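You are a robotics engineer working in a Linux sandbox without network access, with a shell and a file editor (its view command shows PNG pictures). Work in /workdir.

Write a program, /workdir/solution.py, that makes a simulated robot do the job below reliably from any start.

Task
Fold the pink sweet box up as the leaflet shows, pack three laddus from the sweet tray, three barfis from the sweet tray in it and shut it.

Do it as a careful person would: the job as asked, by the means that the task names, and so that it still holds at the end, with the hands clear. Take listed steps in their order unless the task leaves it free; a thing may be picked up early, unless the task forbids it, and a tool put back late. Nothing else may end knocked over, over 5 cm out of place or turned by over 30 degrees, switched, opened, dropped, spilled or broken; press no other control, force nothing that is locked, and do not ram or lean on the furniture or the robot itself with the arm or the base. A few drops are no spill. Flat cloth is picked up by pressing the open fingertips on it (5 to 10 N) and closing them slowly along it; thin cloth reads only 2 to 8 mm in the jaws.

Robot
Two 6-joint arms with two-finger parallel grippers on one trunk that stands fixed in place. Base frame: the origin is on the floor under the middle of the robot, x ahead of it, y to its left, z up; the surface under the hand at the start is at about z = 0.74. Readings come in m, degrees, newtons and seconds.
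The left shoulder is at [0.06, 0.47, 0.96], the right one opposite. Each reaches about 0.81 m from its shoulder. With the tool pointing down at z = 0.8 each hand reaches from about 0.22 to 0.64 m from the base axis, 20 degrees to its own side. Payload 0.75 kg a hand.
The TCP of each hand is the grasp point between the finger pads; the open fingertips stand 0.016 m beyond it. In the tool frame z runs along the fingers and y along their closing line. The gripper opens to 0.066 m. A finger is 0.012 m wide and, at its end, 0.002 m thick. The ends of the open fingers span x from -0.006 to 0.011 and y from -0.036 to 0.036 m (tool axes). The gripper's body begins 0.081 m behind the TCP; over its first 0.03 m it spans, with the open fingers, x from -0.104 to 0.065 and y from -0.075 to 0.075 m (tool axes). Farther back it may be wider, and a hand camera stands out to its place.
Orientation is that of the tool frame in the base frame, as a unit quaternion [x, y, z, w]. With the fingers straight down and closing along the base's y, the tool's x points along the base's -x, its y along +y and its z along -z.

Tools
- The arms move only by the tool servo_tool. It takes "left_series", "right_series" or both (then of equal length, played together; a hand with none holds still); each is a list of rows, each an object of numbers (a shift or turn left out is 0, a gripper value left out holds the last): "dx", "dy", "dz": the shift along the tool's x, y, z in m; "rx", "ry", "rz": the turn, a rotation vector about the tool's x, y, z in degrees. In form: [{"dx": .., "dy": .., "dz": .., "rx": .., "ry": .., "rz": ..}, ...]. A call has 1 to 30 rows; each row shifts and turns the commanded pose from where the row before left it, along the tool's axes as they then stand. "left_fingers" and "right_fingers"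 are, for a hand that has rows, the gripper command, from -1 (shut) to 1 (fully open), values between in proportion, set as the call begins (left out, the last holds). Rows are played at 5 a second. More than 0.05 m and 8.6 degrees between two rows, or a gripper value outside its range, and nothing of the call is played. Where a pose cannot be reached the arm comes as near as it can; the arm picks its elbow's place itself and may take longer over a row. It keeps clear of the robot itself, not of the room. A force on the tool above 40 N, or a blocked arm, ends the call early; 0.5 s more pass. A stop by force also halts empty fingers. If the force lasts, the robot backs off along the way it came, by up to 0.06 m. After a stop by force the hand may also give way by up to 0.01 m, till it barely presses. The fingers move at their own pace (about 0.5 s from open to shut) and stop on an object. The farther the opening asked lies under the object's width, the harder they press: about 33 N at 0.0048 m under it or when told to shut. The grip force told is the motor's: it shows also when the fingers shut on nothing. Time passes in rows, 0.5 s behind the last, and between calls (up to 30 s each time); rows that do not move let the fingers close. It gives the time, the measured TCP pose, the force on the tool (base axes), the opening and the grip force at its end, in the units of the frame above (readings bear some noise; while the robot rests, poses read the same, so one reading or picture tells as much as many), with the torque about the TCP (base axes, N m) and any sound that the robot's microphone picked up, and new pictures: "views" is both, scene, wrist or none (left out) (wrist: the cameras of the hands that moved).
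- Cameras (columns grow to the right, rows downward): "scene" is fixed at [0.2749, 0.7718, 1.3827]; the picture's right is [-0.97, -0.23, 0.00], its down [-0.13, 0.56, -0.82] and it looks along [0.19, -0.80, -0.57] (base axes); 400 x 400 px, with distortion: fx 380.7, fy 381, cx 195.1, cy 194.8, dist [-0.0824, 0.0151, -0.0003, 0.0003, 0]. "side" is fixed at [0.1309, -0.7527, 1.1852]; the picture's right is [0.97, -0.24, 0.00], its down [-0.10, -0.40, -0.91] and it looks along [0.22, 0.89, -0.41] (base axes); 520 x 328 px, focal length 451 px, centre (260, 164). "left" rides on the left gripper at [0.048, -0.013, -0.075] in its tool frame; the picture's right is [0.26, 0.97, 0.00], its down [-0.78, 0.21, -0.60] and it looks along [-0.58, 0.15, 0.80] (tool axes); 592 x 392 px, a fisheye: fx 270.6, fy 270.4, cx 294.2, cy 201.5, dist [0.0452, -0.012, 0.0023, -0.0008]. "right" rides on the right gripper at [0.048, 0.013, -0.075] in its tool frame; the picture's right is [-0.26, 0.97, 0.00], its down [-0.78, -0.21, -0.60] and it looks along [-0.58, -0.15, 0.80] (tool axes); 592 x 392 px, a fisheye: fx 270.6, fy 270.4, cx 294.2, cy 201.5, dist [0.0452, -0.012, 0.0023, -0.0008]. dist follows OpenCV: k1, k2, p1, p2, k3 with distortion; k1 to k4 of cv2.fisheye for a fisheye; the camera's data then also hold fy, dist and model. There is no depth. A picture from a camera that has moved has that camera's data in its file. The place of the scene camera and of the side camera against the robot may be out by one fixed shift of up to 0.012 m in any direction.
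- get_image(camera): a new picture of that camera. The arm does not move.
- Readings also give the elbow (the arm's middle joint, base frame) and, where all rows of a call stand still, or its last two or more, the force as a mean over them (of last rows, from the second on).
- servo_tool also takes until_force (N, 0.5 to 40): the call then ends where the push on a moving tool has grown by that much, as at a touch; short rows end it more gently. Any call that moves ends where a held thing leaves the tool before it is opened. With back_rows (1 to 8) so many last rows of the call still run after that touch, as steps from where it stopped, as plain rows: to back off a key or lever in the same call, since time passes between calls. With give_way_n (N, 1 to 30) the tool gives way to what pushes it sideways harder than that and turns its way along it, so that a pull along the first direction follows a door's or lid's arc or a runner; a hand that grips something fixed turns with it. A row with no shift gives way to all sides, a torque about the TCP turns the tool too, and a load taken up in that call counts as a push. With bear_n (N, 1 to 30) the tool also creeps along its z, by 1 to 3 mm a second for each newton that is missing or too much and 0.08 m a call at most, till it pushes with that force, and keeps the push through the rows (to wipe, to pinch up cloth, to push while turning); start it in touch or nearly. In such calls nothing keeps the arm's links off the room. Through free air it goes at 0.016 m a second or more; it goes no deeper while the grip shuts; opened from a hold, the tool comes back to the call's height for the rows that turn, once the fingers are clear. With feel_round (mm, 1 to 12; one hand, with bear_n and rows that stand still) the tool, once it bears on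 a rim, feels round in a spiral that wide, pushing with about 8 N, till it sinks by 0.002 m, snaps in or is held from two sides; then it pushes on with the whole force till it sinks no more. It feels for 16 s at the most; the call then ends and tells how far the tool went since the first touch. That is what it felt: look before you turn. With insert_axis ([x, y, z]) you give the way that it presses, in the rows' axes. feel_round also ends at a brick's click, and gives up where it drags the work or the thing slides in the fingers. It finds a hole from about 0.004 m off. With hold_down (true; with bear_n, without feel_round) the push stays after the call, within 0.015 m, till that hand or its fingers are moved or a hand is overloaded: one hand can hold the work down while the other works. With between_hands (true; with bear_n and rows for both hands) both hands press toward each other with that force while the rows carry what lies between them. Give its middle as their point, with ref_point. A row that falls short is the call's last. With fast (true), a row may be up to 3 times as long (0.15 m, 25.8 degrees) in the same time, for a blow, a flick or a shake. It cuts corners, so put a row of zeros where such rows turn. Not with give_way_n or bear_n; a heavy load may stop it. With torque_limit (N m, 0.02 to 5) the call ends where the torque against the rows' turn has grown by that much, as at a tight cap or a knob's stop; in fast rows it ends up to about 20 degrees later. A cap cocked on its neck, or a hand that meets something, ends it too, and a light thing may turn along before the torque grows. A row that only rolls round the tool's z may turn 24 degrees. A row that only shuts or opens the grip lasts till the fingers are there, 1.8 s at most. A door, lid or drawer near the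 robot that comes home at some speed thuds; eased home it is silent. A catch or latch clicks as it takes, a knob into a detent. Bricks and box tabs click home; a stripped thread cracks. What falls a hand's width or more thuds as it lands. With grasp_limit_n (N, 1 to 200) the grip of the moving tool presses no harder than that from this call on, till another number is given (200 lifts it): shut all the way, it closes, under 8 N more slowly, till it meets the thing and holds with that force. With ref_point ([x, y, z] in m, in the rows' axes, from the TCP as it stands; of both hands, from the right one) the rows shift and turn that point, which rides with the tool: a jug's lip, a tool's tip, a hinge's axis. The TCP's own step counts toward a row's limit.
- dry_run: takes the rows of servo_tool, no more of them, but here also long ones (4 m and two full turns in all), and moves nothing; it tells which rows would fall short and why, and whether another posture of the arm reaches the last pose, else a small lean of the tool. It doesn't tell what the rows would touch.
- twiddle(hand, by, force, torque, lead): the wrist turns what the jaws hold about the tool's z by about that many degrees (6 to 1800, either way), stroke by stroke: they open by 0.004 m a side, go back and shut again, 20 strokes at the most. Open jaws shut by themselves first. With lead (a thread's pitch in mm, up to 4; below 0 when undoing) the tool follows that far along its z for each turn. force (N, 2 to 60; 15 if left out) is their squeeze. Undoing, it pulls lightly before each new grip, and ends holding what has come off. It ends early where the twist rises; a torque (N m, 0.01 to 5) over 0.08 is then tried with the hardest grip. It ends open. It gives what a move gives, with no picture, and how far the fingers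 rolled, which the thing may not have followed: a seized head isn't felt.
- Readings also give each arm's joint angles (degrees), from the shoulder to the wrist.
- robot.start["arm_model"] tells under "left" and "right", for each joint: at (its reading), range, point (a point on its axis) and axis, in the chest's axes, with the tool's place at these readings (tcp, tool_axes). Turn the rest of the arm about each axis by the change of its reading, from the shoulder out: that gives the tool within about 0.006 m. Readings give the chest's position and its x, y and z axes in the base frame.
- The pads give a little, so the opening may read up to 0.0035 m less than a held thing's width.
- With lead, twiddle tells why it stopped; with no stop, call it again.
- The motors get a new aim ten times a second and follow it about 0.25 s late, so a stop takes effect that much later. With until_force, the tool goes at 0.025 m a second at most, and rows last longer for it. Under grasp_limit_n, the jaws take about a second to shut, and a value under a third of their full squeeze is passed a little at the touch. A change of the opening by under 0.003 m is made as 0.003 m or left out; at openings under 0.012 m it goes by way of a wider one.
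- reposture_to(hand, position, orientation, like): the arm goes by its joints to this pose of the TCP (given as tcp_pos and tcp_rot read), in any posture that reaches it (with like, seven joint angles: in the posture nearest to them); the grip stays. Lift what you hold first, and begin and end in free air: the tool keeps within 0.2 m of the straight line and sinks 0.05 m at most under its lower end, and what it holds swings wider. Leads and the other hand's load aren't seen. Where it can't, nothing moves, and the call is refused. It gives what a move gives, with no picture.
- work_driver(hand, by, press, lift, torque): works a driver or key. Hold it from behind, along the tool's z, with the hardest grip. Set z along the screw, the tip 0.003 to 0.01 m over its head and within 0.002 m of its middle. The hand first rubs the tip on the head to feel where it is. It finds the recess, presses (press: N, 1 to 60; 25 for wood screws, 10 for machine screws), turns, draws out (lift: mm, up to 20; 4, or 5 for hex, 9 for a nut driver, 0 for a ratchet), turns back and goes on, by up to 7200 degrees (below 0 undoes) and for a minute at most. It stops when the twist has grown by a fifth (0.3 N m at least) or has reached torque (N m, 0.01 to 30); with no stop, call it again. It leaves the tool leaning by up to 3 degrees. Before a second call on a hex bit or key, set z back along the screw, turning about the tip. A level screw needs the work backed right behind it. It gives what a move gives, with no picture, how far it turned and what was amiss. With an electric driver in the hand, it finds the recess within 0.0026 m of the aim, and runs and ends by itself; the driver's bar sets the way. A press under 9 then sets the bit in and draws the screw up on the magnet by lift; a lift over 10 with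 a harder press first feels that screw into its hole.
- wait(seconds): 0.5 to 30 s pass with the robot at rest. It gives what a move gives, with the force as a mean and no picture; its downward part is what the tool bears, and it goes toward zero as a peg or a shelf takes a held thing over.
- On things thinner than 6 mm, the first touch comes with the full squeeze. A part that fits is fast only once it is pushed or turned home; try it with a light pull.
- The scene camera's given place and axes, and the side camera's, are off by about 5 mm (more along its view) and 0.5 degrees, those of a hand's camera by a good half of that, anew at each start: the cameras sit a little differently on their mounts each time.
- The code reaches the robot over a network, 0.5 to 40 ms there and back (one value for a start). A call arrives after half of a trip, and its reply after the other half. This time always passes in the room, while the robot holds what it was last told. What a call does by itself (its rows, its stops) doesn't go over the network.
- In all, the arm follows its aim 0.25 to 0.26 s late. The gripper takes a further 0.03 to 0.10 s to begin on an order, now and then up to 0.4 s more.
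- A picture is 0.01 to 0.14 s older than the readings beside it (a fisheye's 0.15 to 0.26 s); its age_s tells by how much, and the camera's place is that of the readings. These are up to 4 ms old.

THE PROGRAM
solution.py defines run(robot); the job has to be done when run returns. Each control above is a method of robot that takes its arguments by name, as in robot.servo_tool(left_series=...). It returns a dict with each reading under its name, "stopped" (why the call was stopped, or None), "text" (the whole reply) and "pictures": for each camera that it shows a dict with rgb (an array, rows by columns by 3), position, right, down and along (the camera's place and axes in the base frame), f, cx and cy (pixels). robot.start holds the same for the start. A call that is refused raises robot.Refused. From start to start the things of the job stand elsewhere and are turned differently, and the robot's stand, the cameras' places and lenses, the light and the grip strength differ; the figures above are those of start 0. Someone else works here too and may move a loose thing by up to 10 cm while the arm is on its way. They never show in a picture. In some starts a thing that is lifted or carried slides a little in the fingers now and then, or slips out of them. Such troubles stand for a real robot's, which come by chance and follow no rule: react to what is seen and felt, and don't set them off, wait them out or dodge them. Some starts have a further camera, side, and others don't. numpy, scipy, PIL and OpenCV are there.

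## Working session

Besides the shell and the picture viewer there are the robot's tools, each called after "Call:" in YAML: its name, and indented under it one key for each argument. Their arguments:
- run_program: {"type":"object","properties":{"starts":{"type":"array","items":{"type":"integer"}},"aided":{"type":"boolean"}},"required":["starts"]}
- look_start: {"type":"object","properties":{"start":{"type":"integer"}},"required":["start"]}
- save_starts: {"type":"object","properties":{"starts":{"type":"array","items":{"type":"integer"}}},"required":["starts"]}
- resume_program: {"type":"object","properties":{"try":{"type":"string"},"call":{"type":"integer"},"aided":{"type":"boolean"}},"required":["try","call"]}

Start 0 reads:
clock: 0.0
left_tcp_pos: [0.2797, 0.0703, 1.057]
left_tcp_rot: [0.003, 1.0, 0.007, -0.004]
left_wrist_force: [-0.2, -0.7, 0.2]
left_wrist_torque: [0.01, 0.0, 0.02]
left_opening: 0.0659
left_grip_force: 0.0
left_joint angles: [61.2, 20.7, 0.0, 62.2, 0.1, 98.1, 60.9]
left_elbow: [0.138, 0.3281, 1.2201]
right_tcp_pos: [0.3368, -0.2465, 1.019]
right_tcp_rot: [-0.002, 1.0, -0.004, -0.004]
right_wrist_force: [0.6, 0.1, 0.1]
right_wrist_torque: [-0.01, 0.0, -0.04]
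right_opening: 0.0659
right_grip_force: 0.2
right_joint angles: [38.9, 0.3, 0.0, 97.6, 0.0, 82.9, 38.7]
right_elbow: [0.1081, -0.432, 1.26]
chest position: [0.0001, 0.0001, 0.9601]
chest axes: [[1.0, 0.0, 0.0], [0.0, 1.0, 0.0], [0.0, 0.0, 1.0]]
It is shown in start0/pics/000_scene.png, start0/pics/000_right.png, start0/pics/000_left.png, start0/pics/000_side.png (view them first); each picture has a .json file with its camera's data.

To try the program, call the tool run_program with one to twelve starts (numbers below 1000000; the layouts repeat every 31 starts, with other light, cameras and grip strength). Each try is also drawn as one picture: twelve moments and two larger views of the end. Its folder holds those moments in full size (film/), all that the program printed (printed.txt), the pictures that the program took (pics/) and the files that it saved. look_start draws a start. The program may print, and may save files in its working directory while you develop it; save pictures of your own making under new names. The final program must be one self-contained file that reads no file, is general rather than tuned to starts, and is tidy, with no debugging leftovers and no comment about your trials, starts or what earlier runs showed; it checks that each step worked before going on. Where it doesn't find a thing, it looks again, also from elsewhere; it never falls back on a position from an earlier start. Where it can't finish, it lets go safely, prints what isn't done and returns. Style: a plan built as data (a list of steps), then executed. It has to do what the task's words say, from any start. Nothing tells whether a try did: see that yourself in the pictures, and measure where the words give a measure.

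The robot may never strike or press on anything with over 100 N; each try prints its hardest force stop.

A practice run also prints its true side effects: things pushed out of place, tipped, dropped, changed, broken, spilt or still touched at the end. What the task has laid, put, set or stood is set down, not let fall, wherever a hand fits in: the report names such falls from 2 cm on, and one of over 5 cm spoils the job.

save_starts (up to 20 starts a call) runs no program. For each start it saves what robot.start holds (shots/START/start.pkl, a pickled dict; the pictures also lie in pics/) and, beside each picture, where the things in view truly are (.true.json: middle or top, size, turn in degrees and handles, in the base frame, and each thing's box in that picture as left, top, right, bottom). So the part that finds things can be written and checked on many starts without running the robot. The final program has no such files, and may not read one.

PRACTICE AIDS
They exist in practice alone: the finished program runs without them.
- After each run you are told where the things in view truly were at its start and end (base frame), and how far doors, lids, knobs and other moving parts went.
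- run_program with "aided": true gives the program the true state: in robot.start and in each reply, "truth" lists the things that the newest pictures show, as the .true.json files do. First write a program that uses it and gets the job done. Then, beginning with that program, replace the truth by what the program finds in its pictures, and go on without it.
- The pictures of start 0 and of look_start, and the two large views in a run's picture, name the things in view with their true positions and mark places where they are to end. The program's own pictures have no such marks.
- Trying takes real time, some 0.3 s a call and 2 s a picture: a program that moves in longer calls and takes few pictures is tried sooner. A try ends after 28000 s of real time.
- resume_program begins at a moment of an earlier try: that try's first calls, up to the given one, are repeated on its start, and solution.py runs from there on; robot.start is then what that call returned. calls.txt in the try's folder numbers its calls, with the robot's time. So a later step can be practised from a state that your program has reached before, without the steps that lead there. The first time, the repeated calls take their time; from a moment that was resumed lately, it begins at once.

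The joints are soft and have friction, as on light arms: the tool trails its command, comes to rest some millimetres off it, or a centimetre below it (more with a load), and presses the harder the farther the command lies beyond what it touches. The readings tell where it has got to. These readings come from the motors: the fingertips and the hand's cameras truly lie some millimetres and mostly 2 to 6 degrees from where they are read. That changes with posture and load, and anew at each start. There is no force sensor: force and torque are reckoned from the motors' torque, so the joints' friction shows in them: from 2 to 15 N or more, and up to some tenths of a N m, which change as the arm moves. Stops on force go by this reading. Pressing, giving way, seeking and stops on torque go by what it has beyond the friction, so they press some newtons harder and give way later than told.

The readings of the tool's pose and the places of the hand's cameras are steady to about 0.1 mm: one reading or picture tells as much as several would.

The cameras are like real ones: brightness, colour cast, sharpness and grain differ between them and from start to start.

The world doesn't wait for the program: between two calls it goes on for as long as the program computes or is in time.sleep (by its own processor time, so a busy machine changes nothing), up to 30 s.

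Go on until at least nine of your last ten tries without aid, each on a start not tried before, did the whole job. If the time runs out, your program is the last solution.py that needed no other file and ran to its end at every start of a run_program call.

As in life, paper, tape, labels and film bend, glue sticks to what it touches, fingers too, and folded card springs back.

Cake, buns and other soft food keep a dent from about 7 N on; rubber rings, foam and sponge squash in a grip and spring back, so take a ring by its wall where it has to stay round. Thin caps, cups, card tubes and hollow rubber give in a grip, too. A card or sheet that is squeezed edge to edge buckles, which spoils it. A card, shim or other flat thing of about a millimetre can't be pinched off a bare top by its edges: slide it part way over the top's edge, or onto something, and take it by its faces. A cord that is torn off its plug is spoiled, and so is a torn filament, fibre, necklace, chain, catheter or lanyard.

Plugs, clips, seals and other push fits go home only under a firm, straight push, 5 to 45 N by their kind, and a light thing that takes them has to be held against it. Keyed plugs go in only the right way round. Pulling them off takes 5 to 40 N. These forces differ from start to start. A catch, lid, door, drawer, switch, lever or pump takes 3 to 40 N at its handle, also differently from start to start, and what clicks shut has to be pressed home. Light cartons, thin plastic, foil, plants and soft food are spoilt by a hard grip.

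```bash
cd /workdir; ls -laR . | head -50; nproc; free -g; python3 -c "import numpy, scipy, cv2, PIL; print(numpy.__version__, scipy.__version__, cv2.__version__, PIL.__version__)"; python3 --version
```

```text
.:
total 16
drwxr-xr-x  4 agent agent 4096 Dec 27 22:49 .
drwxr-xr-x 22 root  root  4096 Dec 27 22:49 ..
drwxr-xr-x  2 agent agent 4096 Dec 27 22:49 pics
drwxr-xr-x  3 agent agent 4096 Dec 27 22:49 start0

./pics:
total 8
drwxr-xr-x 2 agent agent 4096 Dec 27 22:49 .
drwxr-xr-x 4 agent agent 4096 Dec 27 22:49 ..

./start0:
total 12
drwxr-xr-x 3 agent agent 4096 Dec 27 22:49 .
drwxr-xr-x 4 agent agent 4096 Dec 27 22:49 ..
drwxr-xr-x 2 agent agent 4096 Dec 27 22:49 pics

./start0/pics:
total 1180
drwxr-xr-x 2 agent agent   4096 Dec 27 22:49 .
drwxr-xr-x 3 agent agent   4096 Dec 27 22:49 ..
-rw-r--r-- 1 agent agent    273 Jan  1  1970 000_left.json
-rw-r--r-- 1 agent agent 303505 Jan  1  1970 000_left.png
-rw-r--r-- 1 agent agent    273 Jan  1  1970 000_right.json
-rw-r--r-- 1 agent agent 342691 Jan  1  1970 000_right.png
-rw-r--r-- 1 agent agent    278 Jan  1  1970 000_scene.json
-rw-r--r-- 1 agent agent 230114 Jan  1  1970 000_scene.png
-rw-r--r-- 1 agent agent    198 Jan  1  1970 000_side.json
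-rw-r--r-- 1 agent agent 296645 Jan  1  1970 000_side.png
2
               total        used        free      shared  buff/cache   available
Mem:               3           0           3           0           0           3
Swap:              0           0           0
2.3.5 1.16.1 4.12.0 12.3.0
Python 3.13.15
```

View /workdir/start0/pics/000_scene.png

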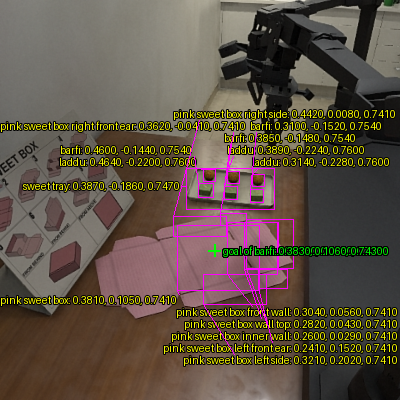

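View /workdir/start0/pics/000_right.png

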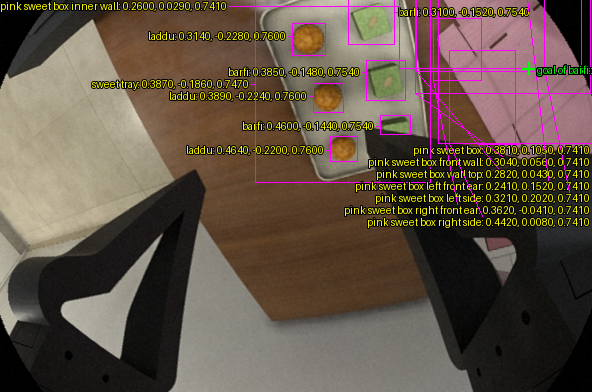

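View /workdir/start0/pics/000_left.png

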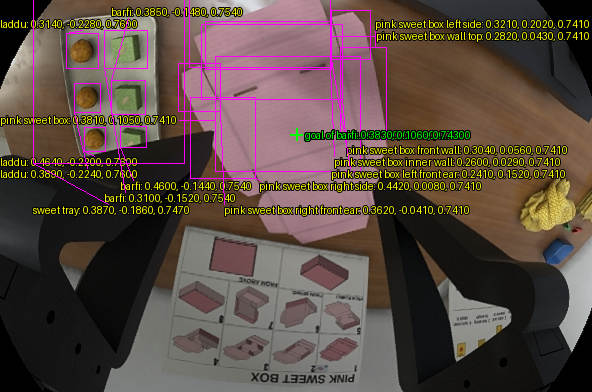

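View /workdir/start0/pics/000_side.png

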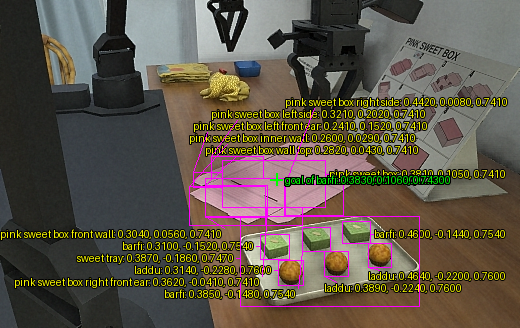

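Call:
save_starts:
  starts: [0,1,2,3,4,5,6,7,8,9,10,11,12,13,14,15,16,17,18,19]

```text
shots/0: start.pkl, pics/000_scene.true.json, pics/000_right.true.json, pics/000_left.true.json, pics/000_side.true.json
shots/1: start.pkl, pics/000_scene.true.json, pics/000_right.true.json, pics/000_left.true.json, pics/000_side.true.json
shots/2: start.pkl, pics/000_scene.true.json, pics/000_right.true.json, pics/000_left.true.json, pics/000_side.true.json
shots/3: start.pkl, pics/000_scene.true.json, pics/000_right.true.json, pics/000_left.true.json, pics/000_side.true.json
shots/4: start.pkl, pics/000_scene.true.json, pics/000_right.true.json, pics/000_left.true.json, pics/000_side.true.json
shots/5: start.pkl, pics/000_scene.true.json, pics/000_right.true.json, pics/000_left.true.json, pics/000_side.true.json
shots/6: start.pkl, pics/000_scene.true.json, pics/000_right.true.json, pics/000_left.true.json, pics/000_side.true.json
shots/7: start.pkl, pics/000_scene.true.json, pics/000_right.true.json, pics/000_left.true.json, pics/000_side.true.json
shots/8: start.pkl, pics/000_scene.true.json, pics/000_right.true.json, pics/000_left.true.json, pics/000_side.true.json
shots/9: start.pkl, pics/000_scene.true.json, pics/000_right.true.json, pics/000_left.true.json, pics/000_side.true.json
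shots/10: start.pkl, pics/000_scene.true.json, pics/000_right.true.json, pics/000_left.true.json, pics/000_side.true.json
shots/11: start.pkl, pics/000_scene.true.json, pics/000_right.true.json, pics/000_left.true.json, pics/000_side.true.json
shots/12: start.pkl, pics/000_scene.true.json, pics/000_right.true.json, pics/000_left.true.json, pics/000_side.true.json
shots/13: start.pkl, pics/000_scene.true.json, pics/000_right.true.json, pics/000_left.true.json, pics/000_side.true.json
shots/14: start.pkl, pics/000_scene.true.json, pics/000_right.true.json, pics/000_left.true.json, pics/000_side.true.json
shots/15: start.pkl, pics/000_scene.true.json, pics/000_right.true.json, pics/000_left.true.json, pics/000_side.true.json
shots/16: start.pkl, pics/000_scene.true.json, pics/000_right.true.json, pics/000_left.true.json, pics/000_side.true.json
shots/17: start.pkl, pics/000_scene.true.json, pics/000_right.true.json, pics/000_left.true.json, pics/000_side.true.json
shots/18: start.pkl, pics/000_scene.true.json, pics/000_right.true.json, pics/000_left.true.json, pics/000_side.true.json
shots/19: start.pkl, pics/000_scene.true.json, pics/000_right.true.json, pics/000_left.true.json, pics/000_side.true.json
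```

```bash
cd /workdir; cat start0/pics/*.json; ls -R shots | head -40
```

```text
{"position": [0.2318, 0.0569, 1.1319], "right": [-0.2524, 0.9675, 0.0157], "down": [0.7816, 0.1942, 0.5929], "along": [0.5705, 0.1619, -0.8052], "f": 270.6, "cx": 294.2, "cy": 201.5, "fy": 270.4, "dist": [0.0452, -0.012, 0.0023, -0.0008], "model": "fisheye", "age_s": 0.22}{"position": [0.2896, -0.2332, 1.0944], "right": [0.2522, 0.9677, -0.01], "down": [0.782, -0.1977, 0.591], "along": [0.5699, -0.1569, -0.8066], "f": 270.6, "cx": 294.2, "cy": 201.5, "fy": 270.4, "dist": [0.0452, -0.012, 0.0023, -0.0008], "model": "fisheye", "age_s": 0.225}{"position": [0.2749, 0.7718, 1.3827], "right": [-0.9741, -0.2263, 0.0], "down": [-0.1296, 0.5579, -0.8197], "along": [0.1855, -0.7985, -0.5727], "f": 380.7, "cx": 195.1, "cy": 194.8, "fy": 381.0, "dist": [-0.0824, 0.0151, -0.0003, 0.0003, 0], "model": "radial", "age_s": 0.029}{"position": [0.1309, -0.7527, 1.1852], "right": [0.9705, -0.241, 0.0], "down": [-0.0987, -0.3974, -0.9123], "along": [0.2199, 0.8854, -0.4095], "f": 450.6, "cx": 260.0, "cy": 164.0, "age_s": 0.034}shots:
0
1
10
11
12
13
14
15
16
17
18
19
2
3
4
5
6
7
8
9

shots/0:
pics
start.pkl

shots/0/pics:
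000_left.json
000_left.png
000_left.true.json
000_right.json
000_right.png
000_right.true.json
000_scene.json
000_scene.png
000_scene.true.json
000_side.json
000_side.png
000_side.true.json
```

```bash
cd /workdir; python3 -c "
import json,pickle
d=json.load(open('shots/0/pics/000_left.true.json'))
print(type(d))
if isinstance(d,dict):
  for k,v in d.items():
    if isinstance(v,list):
      print(k)
      for e in v: print('  ',e)
    else: print(k,v)
else:
  for e in d: print(e)
s=pickle.load(open('shots/0/start.pkl','rb'))
for k,v in s.items():
  if k!='pictures': print(k,v)
"
```

```text
<class 'dict'>
time_s 0.0
things
   {'name': 'pink sweet box', 'centre': [0.381, 0.105, 0.741], 'size': [0.183, 0.138, 0.003], 'yaw': -58.0, 'tilt': 0, 'foot_top_z': [0.74, 0.743], 'box': [215, 56, 360, 171]}
   {'name': 'laddu', 'centre': [0.314, -0.228, 0.76], 'size': [0.036, 0.036, 0.033], 'yaw': -97.0, 'tilt': 0, 'foot_top_z': [0.744, 0.777], 'box': [66, 33, 98, 68]}
   {'name': 'pink sweet box inside', 'top': [0.383, 0.106, 0.743], 'size': [0.156, 0.101], 'yaw': -58.0}
   {'name': 'laddu', 'centre': [0.464, -0.22, 0.76], 'size': [0.036, 0.036, 0.033], 'yaw': -177.0, 'tilt': 0, 'foot_top_z': [0.744, 0.777], 'box': [84, 127, 105, 151]}
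   {'name': 'laddu', 'centre': [0.389, -0.224, 0.76], 'size': [0.036, 0.036, 0.033], 'yaw': -137.0, 'tilt': 0, 'foot_top_z': [0.744, 0.777], 'box': [74, 83, 100, 112]}
   {'name': 'barfi', 'centre': [0.46, -0.144, 0.754], 'size': [0.036, 0.036, 0.02], 'yaw': 89.0, 'tilt': 0, 'foot_top_z': [0.744, 0.764], 'box': [120, 126, 146, 147]}
   {'name': 'barfi', 'centre': [0.385, -0.148, 0.754], 'size': [0.036, 0.036, 0.02], 'yaw': 94.0, 'tilt': 0, 'foot_top_z': [0.744, 0.764], 'box': [111, 80, 145, 114]}
   {'name': 'barfi', 'centre': [0.31, -0.152, 0.754], 'size': [0.036, 0.036, 0.02], 'yaw': 99.0, 'tilt': 0, 'foot_top_z': [0.744, 0.764], 'box': [104, 30, 147, 68]}
   {'name': 'sweet tray', 'centre': [0.387, -0.186, 0.747], 'size': [0.17, 0.25, 0.014], 'yaw': 93.0, 'tilt': 0, 'foot_top_z': [0.74, 0.754], 'box': [33, -15, 184, 163]}
   {'name': 'pink sweet box front wall', 'centre': [0.304, 0.056, 0.741], 'moves': 'turns', 'axis': [-0.53, 0.85, 0.0], 'pivot': [0.323, 0.069, 0.741], 'now': -0.0, 'shut_open': [90.0, 0.0], 'box': [201, 24, 342, 99]}
   {'name': 'pink sweet box wall top', 'centre': [0.282, 0.043, 0.741], 'moves': 'turns', 'axis': [-0.53, 0.85, 0.0], 'pivot': [0.285, 0.045, 0.741], 'now': -0.0, 'shut_open': [90.0, 0.0], 'box': [205, 21, 331, 69]}
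   {'name': 'pink sweet box inner wall', 'centre': [0.26, 0.029, 0.741], 'handles': [[0.248, 0.022, 0.741]], 'moves': 'turns', 'axis': [-0.53, 0.85, 0.0], 'pivot': [0.279, 0.041, 0.741], 'now': 0.0, 'shut_open': [90.0, 0.0], 'box': [189, -9, 330, 67]}
   {'name': 'pink sweet box left front ear', 'centre': [0.241, 0.152, 0.741], 'handles': [[0.227, 0.132, 0.741]], 'moves': 'turns', 'axis': [-0.53, 0.85, 0.0], 'pivot': [0.265, 0.168, 0.741], 'now': -0.0, 'shut_open': [90.0, 0.0], 'box': [331, 10, 370, 59]}
   {'name': 'pink sweet box left side', 'centre': [0.321, 0.202, 0.741], 'moves': 'turns', 'axis': [0.85, 0.53, 0.0], 'pivot': [0.333, 0.183, 0.741], 'now': 0.0, 'shut_open': [90.0, 0.0], 'box': [340, 47, 386, 139]}
   {'name': 'pink sweet box right front ear', 'centre': [0.362, -0.041, 0.741], 'handles': [[0.341, -0.05, 0.741]], 'moves': 'turns', 'axis': [-0.53, 0.85, 0.0], 'pivot': [0.387, -0.027, 0.741], 'now': -0.0, 'shut_open': [90.0, 0.0], 'box': [178, 63, 220, 111]}
   {'name': 'pink sweet box right side', 'centre': [0.442, 0.008, 0.741], 'moves': 'turns', 'axis': [-0.85, -0.53, 0.0], 'pivot': [0.43, 0.028, 0.741], 'now': 0.0, 'shut_open': [90.0, 0.0], 'box': [190, 97, 255, 178]}
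stopped None
text clock: 0.0
left_tcp_pos: [0.2797, 0.0703, 1.057]
left_tcp_rot: [0.003, 1.0, 0.007, -0.004]
left_wrist_force: [-0.2, -0.7, 0.2]
left_wrist_torque: [0.01, 0.0, 0.02]
left_opening: 0.0659
left_grip_force: 0.0
left_joint angles: [61.2, 20.7, 0.0, 62.2, 0.1, 98.1, 60.9]
left_elbow: [0.138, 0.3281, 1.2201]
right_tcp_pos: [0.3368, -0.2465, 1.019]
right_tcp_rot: [-0.002, 1.0, -0.004, -0.004]
right_wrist_force: [0.6, 0.1, 0.1]
right_wrist_torque: [-0.01, 0.0, -0.04]
right_opening: 0.0659
right_grip_force: 0.2
right_joint angles: [38.9, 0.3, 0.0, 97.6, 0.0, 82.9, 38.7]
right_elbow: [0.1081, -0.432, 1.26]
chest position: [0.0001, 0.0001, 0.9601]
chest axes: [[1.0, 0.0, 0.0], [0.0, 1.0, 0.0], [0.0, 0.0, 1.0]]
clock 0.0
left_tcp_pos [0.2797, 0.0703, 1.057]
left_tcp_rot [0.003, 1.0, 0.007, -0.004]
left_wrist_force [-0.2, -0.7, 0.2]
left_wrist_torque [0.01, 0.0, 0.02]
left_opening 0.0659
left_grip_force 0.0
left_joint angles [61.2, 20.7, 0.0, 62.2, 0.1, 98.1, 60.9]
left_elbow [0.138, 0.3281, 1.2201]
right_tcp_pos [0.3368, -0.2465, 1.019]
right_tcp_rot [-0.002, 1.0, -0.004, -0.004]
right_wrist_force [0.6, 0.1, 0.1]
right_wrist_torque [-0.01, 0.0, -0.04]
right_opening 0.0659
right_grip_force 0.2
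right_joint angles [38.9, 0.3, 0.0, 97.6, 0.0, 82.9, 38.7]
right_elbow [0.1081, -0.432, 1.26]
chest position [0.0001, 0.0001, 0.9601]
chest axes [[1.0, 0.0, 0.0], [0.0, 1.0, 0.0], [0.0, 0.0, 1.0]]
arm_model {'left': {'at': [61.17, 20.68, 0.0, 62.2, 0.07, 98.07, 60.86], 'range': [[-175.0, 175.0], [-104.0, 70.0], [0.0, 0.0], [2.0, 178.0], [-175.0, 175.0], [-105.0, 126.0], [-175.0, 175.0]], 'point': [[0.06, 0.47, -0.048], [0.06, 0.47, 0.0], [0.06, 0.47, 0.0], [0.1379, 0.3284, 0.2596], [0.2336, 0.1545, 0.2844], [0.2815, 0.0676, 0.2968], [0.2805, 0.069, 0.1921]], 'axis': [[0.0, 0.0, -1.0], [0.8761, 0.4822, 0.0], [0.0, 0.0, 0.0], [0.8761, 0.4822, 0.0], [-0.4784, 0.8693, -0.1238], [0.8762, 0.482, -0.0012], [0.0092, -0.0141, 0.9999]], 'slides': [False, False, False, False, False, False, False], 'tcp': [0.2797, 0.0704, 0.0971], 'tool_axes': [[-1.0, 0.0048, 0.0084], [0.0049, 0.9999, 0.0141], [-0.0084, 0.0141, -0.9999]]}, 'right': {'at': [38.92, 0.3, 0.0, 97.55, 0.01, 82.88, 38.69], 'range': [[-175.0, 175.0], [-104.0, 70.0], [0.0, 0.0], [2.0, 178.0], [-175.0, 175.0], [-105.0, 126.0], [-175.0, 175.0]], 'point': [[0.06, -0.47, -0.048], [0.06, -0.47, 0.0], [0.06, -0.47, 0.0], [0.1076, -0.4316, 0.2997], [0.2617, -0.3071, 0.2724], [0.3388, -0.2449, 0.2587], [0.3377, -0.2457, 0.1539]], 'axis': [[0.0, 0.0, 1.0], [-0.6282, 0.778, 0.0], [0.0, 0.0, 0.0], [-0.6282, 0.778, 0.0], [0.7708, 0.6223, -0.1367], [-0.6282, 0.7781, 0.0002], [-0.0101, -0.0079, -0.9999]], 'slides': [False, False, False, False, False, False, False], 'tcp': [0.3368, -0.2465, 0.059], 'tool_axes': [[-1.0, -0.0032, 0.0093], [-0.0033, 1.0, -0.0079], [-0.0093, -0.0079, -0.9999]]}}
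```

Call:
save_starts:
  starts: [20,21,22,23,24,25,26,27,28,29,30]

```text
shots/20: start.pkl, pics/000_scene.true.json, pics/000_right.true.json, pics/000_left.true.json, pics/000_side.true.json
shots/21: start.pkl, pics/000_scene.true.json, pics/000_right.true.json, pics/000_left.true.json, pics/000_side.true.json
shots/22: start.pkl, pics/000_scene.true.json, pics/000_right.true.json, pics/000_left.true.json, pics/000_side.true.json
shots/23: start.pkl, pics/000_scene.true.json, pics/000_right.true.json, pics/000_left.true.json, pics/000_side.true.json
shots/24: start.pkl, pics/000_scene.true.json, pics/000_right.true.json, pics/000_left.true.json, pics/000_side.true.json
shots/25: start.pkl, pics/000_scene.true.json, pics/000_right.true.json, pics/000_left.true.json, pics/000_side.true.json
shots/26: start.pkl, pics/000_scene.true.json, pics/000_right.true.json, pics/000_left.true.json, pics/000_side.true.json
shots/27: start.pkl, pics/000_scene.true.json, pics/000_right.true.json, pics/000_left.true.json, pics/000_side.true.json
shots/28: start.pkl, pics/000_scene.true.json, pics/000_right.true.json, pics/000_left.true.json, pics/000_side.true.json
shots/29: start.pkl, pics/000_scene.true.json, pics/000_right.true.json, pics/000_left.true.json, pics/000_side.true.json
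shots/30: start.pkl, pics/000_scene.true.json, pics/000_right.true.json, pics/000_left.true.json, pics/000_side.true.json
```

```bash
cd /workdir; mkdir -p v; python3 -c "
import cv2
for c in ['left','scene','side','right']:
  im=cv2.imread(f'shots/0/pics/000_{c}.png')
  if c in('left','right'): im=cv2.rotate(im,cv2.ROTATE_180)
  cv2.imwrite(f'v/{c}.png',cv2.resize(im,None,fx=2.5,fy=2.5,interpolation=cv2.INTER_CUBIC))
"
```

```text
(no output)
```

View /workdir/v/left.png

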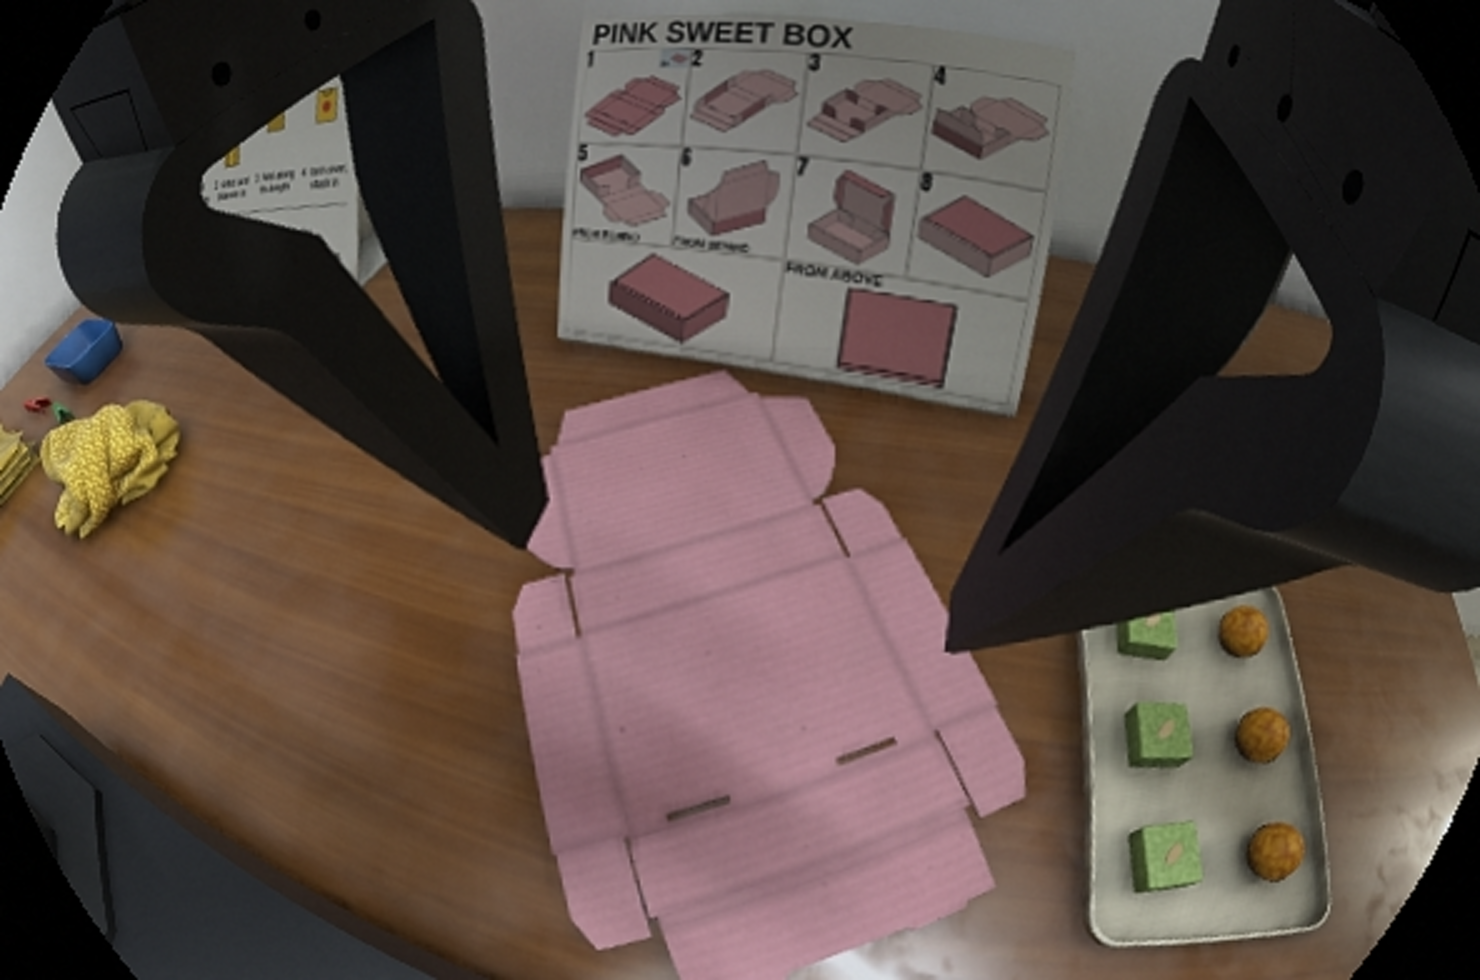

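View /workdir/v/scene.png

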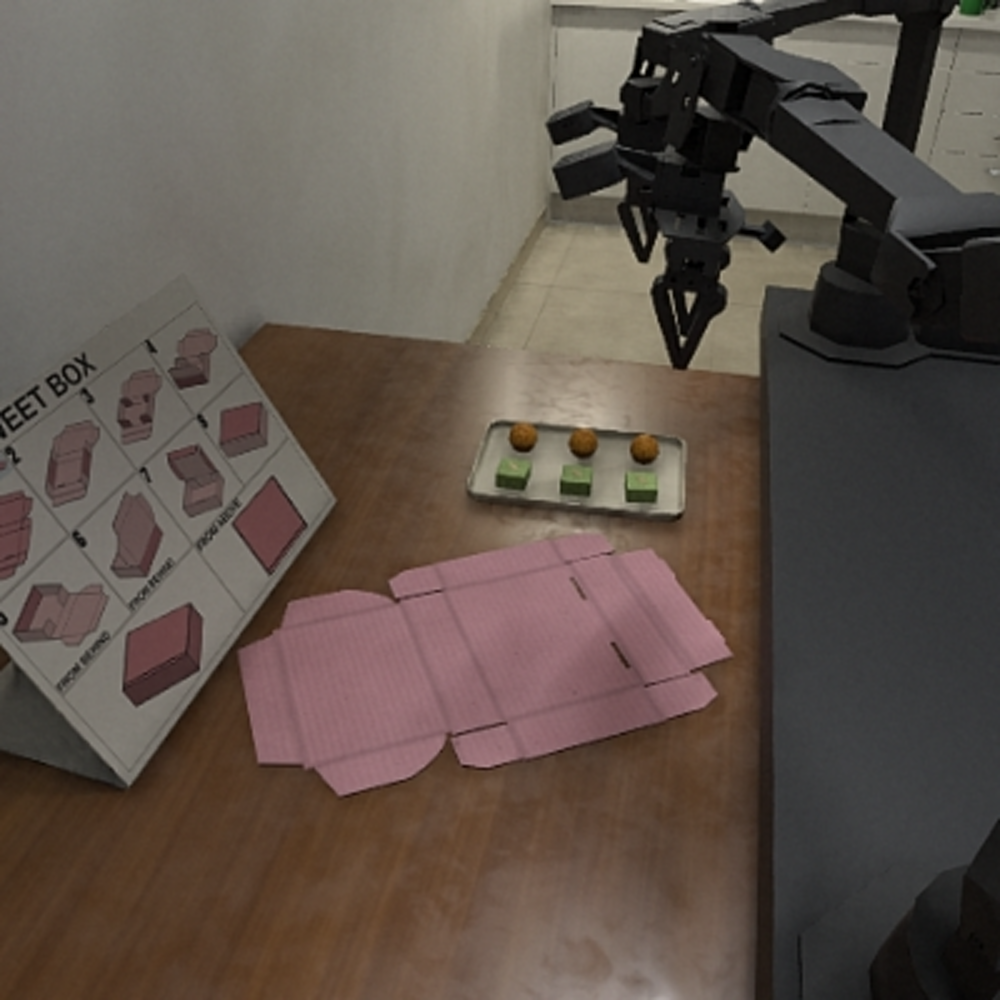

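```bash
cd /workdir; python3 -c "
import json,pickle,glob,numpy as np
for s in range(31):
  th={}
  for f in glob.glob(f'shots/{s}/pics/*.true.json'):
    for e in json.load(open(f))['things']:
      th[(e['name'],tuple(e.get('centre',e.get('top'))))]=e
  st=pickle.load(open(f'shots/{s}/start.pkl','rb'))
  b=[e for k,e in th.items() if k[0]=='pink sweet box'][0]
  t=[e for k,e in th.items() if k[0]=='sweet tray'][0]
  i=[e for k,e in th.items() if k[0]=='pink sweet box inside']
  n=lambda nm:sum(k[0]==nm for k in th)
  print(s,b['centre'],b['size'],b['yaw'],i[0]['size'] if i else None,'tray',t['centre'],t['size'],t['yaw'],n('laddu'),n('barfi'),list(st['pictures'].keys()))
  print('     ',sorted(set(k[0].replace('pink sweet box','') for k in th)))
"
```

```text
0 [0.381, 0.105, 0.741] [0.183, 0.138, 0.003] -58.0 [0.156, 0.101] tray [0.387, -0.186, 0.747] [0.17, 0.25, 0.014] 93.0 3 3 ['scene', 'right', 'left', 'side']
      ['', ' front wall', ' inner wall', ' inside', ' left front ear', ' left side', ' right front ear', ' right side', ' wall top', 'barfi', 'laddu', 'sweet tray']
1 [0.369, 0.205, 0.741] [0.183, 0.138, 0.003] -86.0 [0.156, 0.101] tray [0.489, -0.051, 0.747] [0.17, 0.25, 0.014] 121.0 3 3 ['scene', 'right', 'left', 'side']
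      ['', ' back wall', ' front wall', ' inner wall', ' inside', ' right back ear', ' right front ear', ' right side', ' wall top', 'barfi', 'laddu', 'sweet tray']Traceback (most recent call last):
  File "<string>", line 10, in <module>
    t=[e for k,e in th.items() if k[0]=='sweet tray'][0]
      ~~~~~~~~~~~~~~~~~~~~~~~~~~~~~~~~~~~~~~~~~~~~~~~^^^
IndexError: list index out of range
```

```bash
cd /workdir; python3 -c "
import cv2,numpy as np
for k in range(2):
  ims=[]
  for s in range(16*k,16*k+16):
    im=cv2.imread(f'shots/{min(s,30)}/pics/000_scene.png')
    im=cv2.resize(im,(400,400))
    cv2.putText(im,str(s),(5,25),0,0.8,(0,255,255),2)
    ims.append(im)
  cv2.imwrite(f'v/all{k}.png',np.vstack([np.hstack(ims[i*4:i*4+4]) for i in range(4)]))
"
```

```text
(no output)
```

View /workdir/v/all0.png

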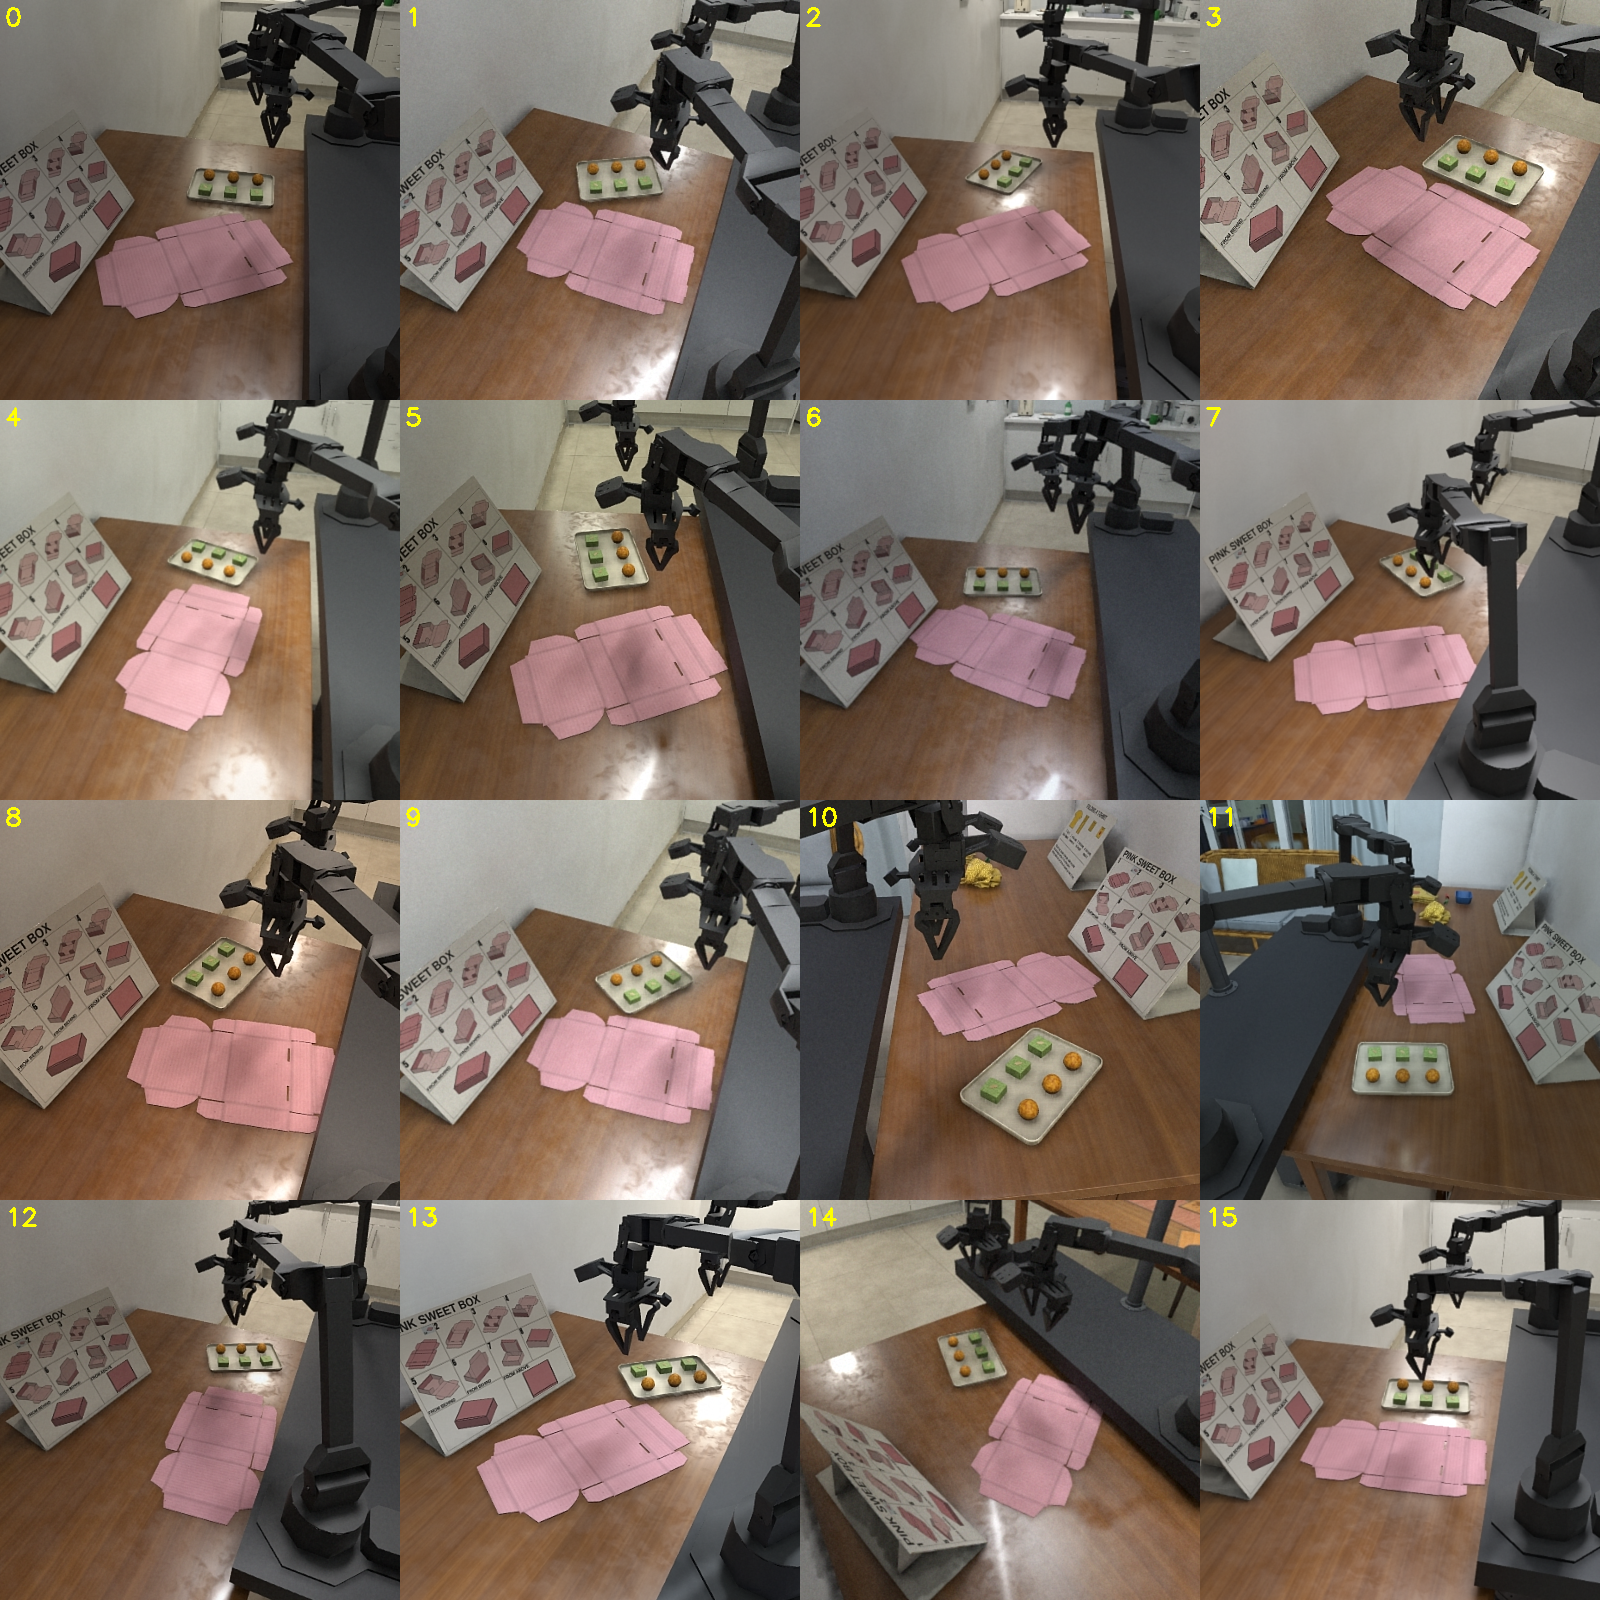

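```bash
cd /workdir; cat > tr.py <<'E'
import json,pickle,glob,numpy as np
def truth(s):
  th={}
  for f in glob.glob(f'shots/{s}/pics/*.true.json'):
    for e in json.load(open(f))['things']:
      th[(e['name'],tuple(e.get('centre',e.get('top'))))]=e
  return list(th.values())
def start(s): return pickle.load(open(f'shots/{s}/start.pkl','rb'))
E
python3 -c "
from tr import *
allp=set()
for s in range(31):
  th=truth(s); st=start(s)
  g=lambda n:[e for e in th if e['name']==n]
  b=g('pink sweet box'); t=g('sweet tray')
  allp|=set(e['name'] for e in th)
  print(s,[(e['centre'],e['size'],e['yaw']) for e in b],[(e['centre'][:2],e['yaw']) for e in t],len(g('laddu')),len(g('barfi')),'side' in st['pictures'], np.round(st['pictures']['scene']['position'],2))
print(allp)
"
```

```text
0 [([0.381, 0.105, 0.741], [0.183, 0.138, 0.003], -58.0)] [([0.387, -0.186], 93.0)] 3 3 True [0.27 0.77 1.38]
1 [([0.369, 0.205, 0.741], [0.183, 0.138, 0.003], -86.0)] [([0.489, -0.051], 121.0)] 3 3 True [0.22 0.72 1.54]
2 [([0.403, 0.171, 0.741], [0.183, 0.138, 0.003], -54.0)] [] 3 3 True [0.33 0.83 1.34]
3 [([0.38, 0.217, 0.741], [0.183, 0.138, 0.003], -98.0)] [([0.408, -0.024], 86.0)] 3 3 True [0.13 0.81 1.41]
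4 [([0.465, 0.113, 0.741], [0.183, 0.138, 0.003], -7.0)] [([0.494, -0.183], -106.0)] 3 3 True [0.33 0.74 1.39]
5 [([0.36, 0.084, 0.741], [0.183, 0.138, 0.003], -68.0)] [([0.446, -0.255], 13.0)] 3 3 True [0.43 0.61 1.46]
6 [([0.378, 0.214, 0.741], [0.183, 0.138, 0.003], -104.0)] [([0.466, -0.107], 100.0)] 3 3 True [0.32 0.83 1.36]
7 [([0.358, 0.209, 0.741], [0.183, 0.138, 0.003], -52.0)] [] 3 3 True [-0.02  1.03  1.61]
8 [([0.32, 0.178, 0.741], [0.183, 0.138, 0.003], -76.0)] [] 3 3 True [0.25 0.72 1.51]
9 [([0.355, 0.147, 0.741], [0.183, 0.138, 0.003], -82.0)] [([0.445, -0.128], 146.0)] 3 3 True [0.25 0.69 1.54]
10 [([0.422, 0.165, 0.741], [0.183, 0.138, 0.003], -68.0)] [] 3 3 True [ 0.34 -0.66  1.33]
11 [([0.427, 0.224, 0.741], [0.183, 0.138, 0.003], 12.0)] [([0.378, -0.135], 98.0)] 3 3 True [ 0.44 -0.68  1.38]
12 [([0.322, 0.218, 0.741], [0.183, 0.138, 0.003], 7.0)] [([0.374, -0.134], 117.0)] 3 3 True [0.15 0.83 1.39]
13 [([0.427, 0.261, 0.741], [0.183, 0.138, 0.003], -31.0)] [([0.41, -0.062], -47.0)] 3 3 True [0.1  0.9  1.38]
14 [([0.311, 0.193, 0.741], [0.183, 0.138, 0.003], -58.0)] [([0.364, -0.149], 167.0)] 3 3 True [0.76 0.62 1.52]
15 [([0.358, 0.226, 0.741], [0.183, 0.138, 0.003], -85.0)] [] 3 3 True [0.17 1.19 1.5 ]
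16 [([0.32, 0.212, 0.741], [0.183, 0.138, 0.003], 49.0)] [([0.399, -0.188], 18.0)] 3 3 True [0.77 0.41 1.66]
17 [([0.327, 0.087, 0.741], [0.183, 0.138, 0.003], -89.0)] [([0.378, -0.186], -63.0)] 3 3 True [0.36 0.69 1.36]
18 [([0.361, 0.283, 0.741], [0.183, 0.138, 0.003], -69.0)] [([0.419, -0.071], -54.0)] 3 3 True [-0.07 -0.21  1.55]
19 [([0.411, 0.232, 0.741], [0.183, 0.138, 0.003], -66.0)] [] 3 3 True [ 0.27 -0.87  1.6 ]
20 [([0.337, 0.192, 0.741], [0.183, 0.138, 0.003], -85.0)] [] 3 3 True [0.13 0.73 1.34]
21 [([0.35, 0.176, 0.741], [0.183, 0.138, 0.003], -77.0)] [([0.376, -0.076], -83.0)] 3 3 True [0.37 0.85 1.38]
22 [([0.366, 0.217, 0.741], [0.183, 0.138, 0.003], -110.0)] [([0.433, -0.144], -16.0)] 3 3 True [0.24 1.09 1.48]
23 [([0.317, 0.177, 0.741], [0.183, 0.138, 0.003], -97.0)] [([0.481, -0.117], -177.0)] 3 3 True [0.15 0.72 1.42]
24 [([0.324, 0.179, 0.741], [0.183, 0.138, 0.003], -59.0)] [([0.43, -0.142], 105.0)] 3 3 True [0.18 0.64 1.52]
25 [([0.335, 0.29, 0.741], [0.183, 0.138, 0.003], -118.0)] [([0.437, -0.094], -36.0)] 3 3 True [0.09 0.82 1.32]
26 [([0.314, 0.106, 0.741], [0.183, 0.138, 0.003], -18.0)] [] 3 3 True [ 0.23 -0.75  1.37]
27 [([0.342, 0.12, 0.741], [0.183, 0.138, 0.003], -67.0)] [([0.497, -0.161], 32.0)] 3 3 True [0.19 0.51 1.61]
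28 [([0.336, 0.144, 0.741], [0.183, 0.138, 0.003], -57.0)] [] 3 3 True [-0.08 -0.32  1.51]
29 [([0.321, 0.131, 0.741], [0.183, 0.138, 0.003], -88.0)] [([0.453, -0.167], -164.0)] 3 3 True [0.37 0.76 1.37]
30 [([0.412, 0.204, 0.741], [0.183, 0.138, 0.003], -14.0)] [([0.447, -0.131], -52.0)] 3 3 True [-0.04 -0.23  1.53]
{'sweet tray', 'pink sweet box', 'pink sweet box inside', 'barfi', 'pink sweet box right side', 'pink sweet box right front ear', 'pink sweet box back wall', 'pink sweet box right lid wing', 'pink sweet box left back ear', 'laddu', 'pink sweet box wall top', 'pink sweet box lid', 'pink sweet box left front ear', 'pink sweet box left side', 'pink sweet box front wall', 'pink sweet box inner wall', 'pink sweet box right back ear'}
```

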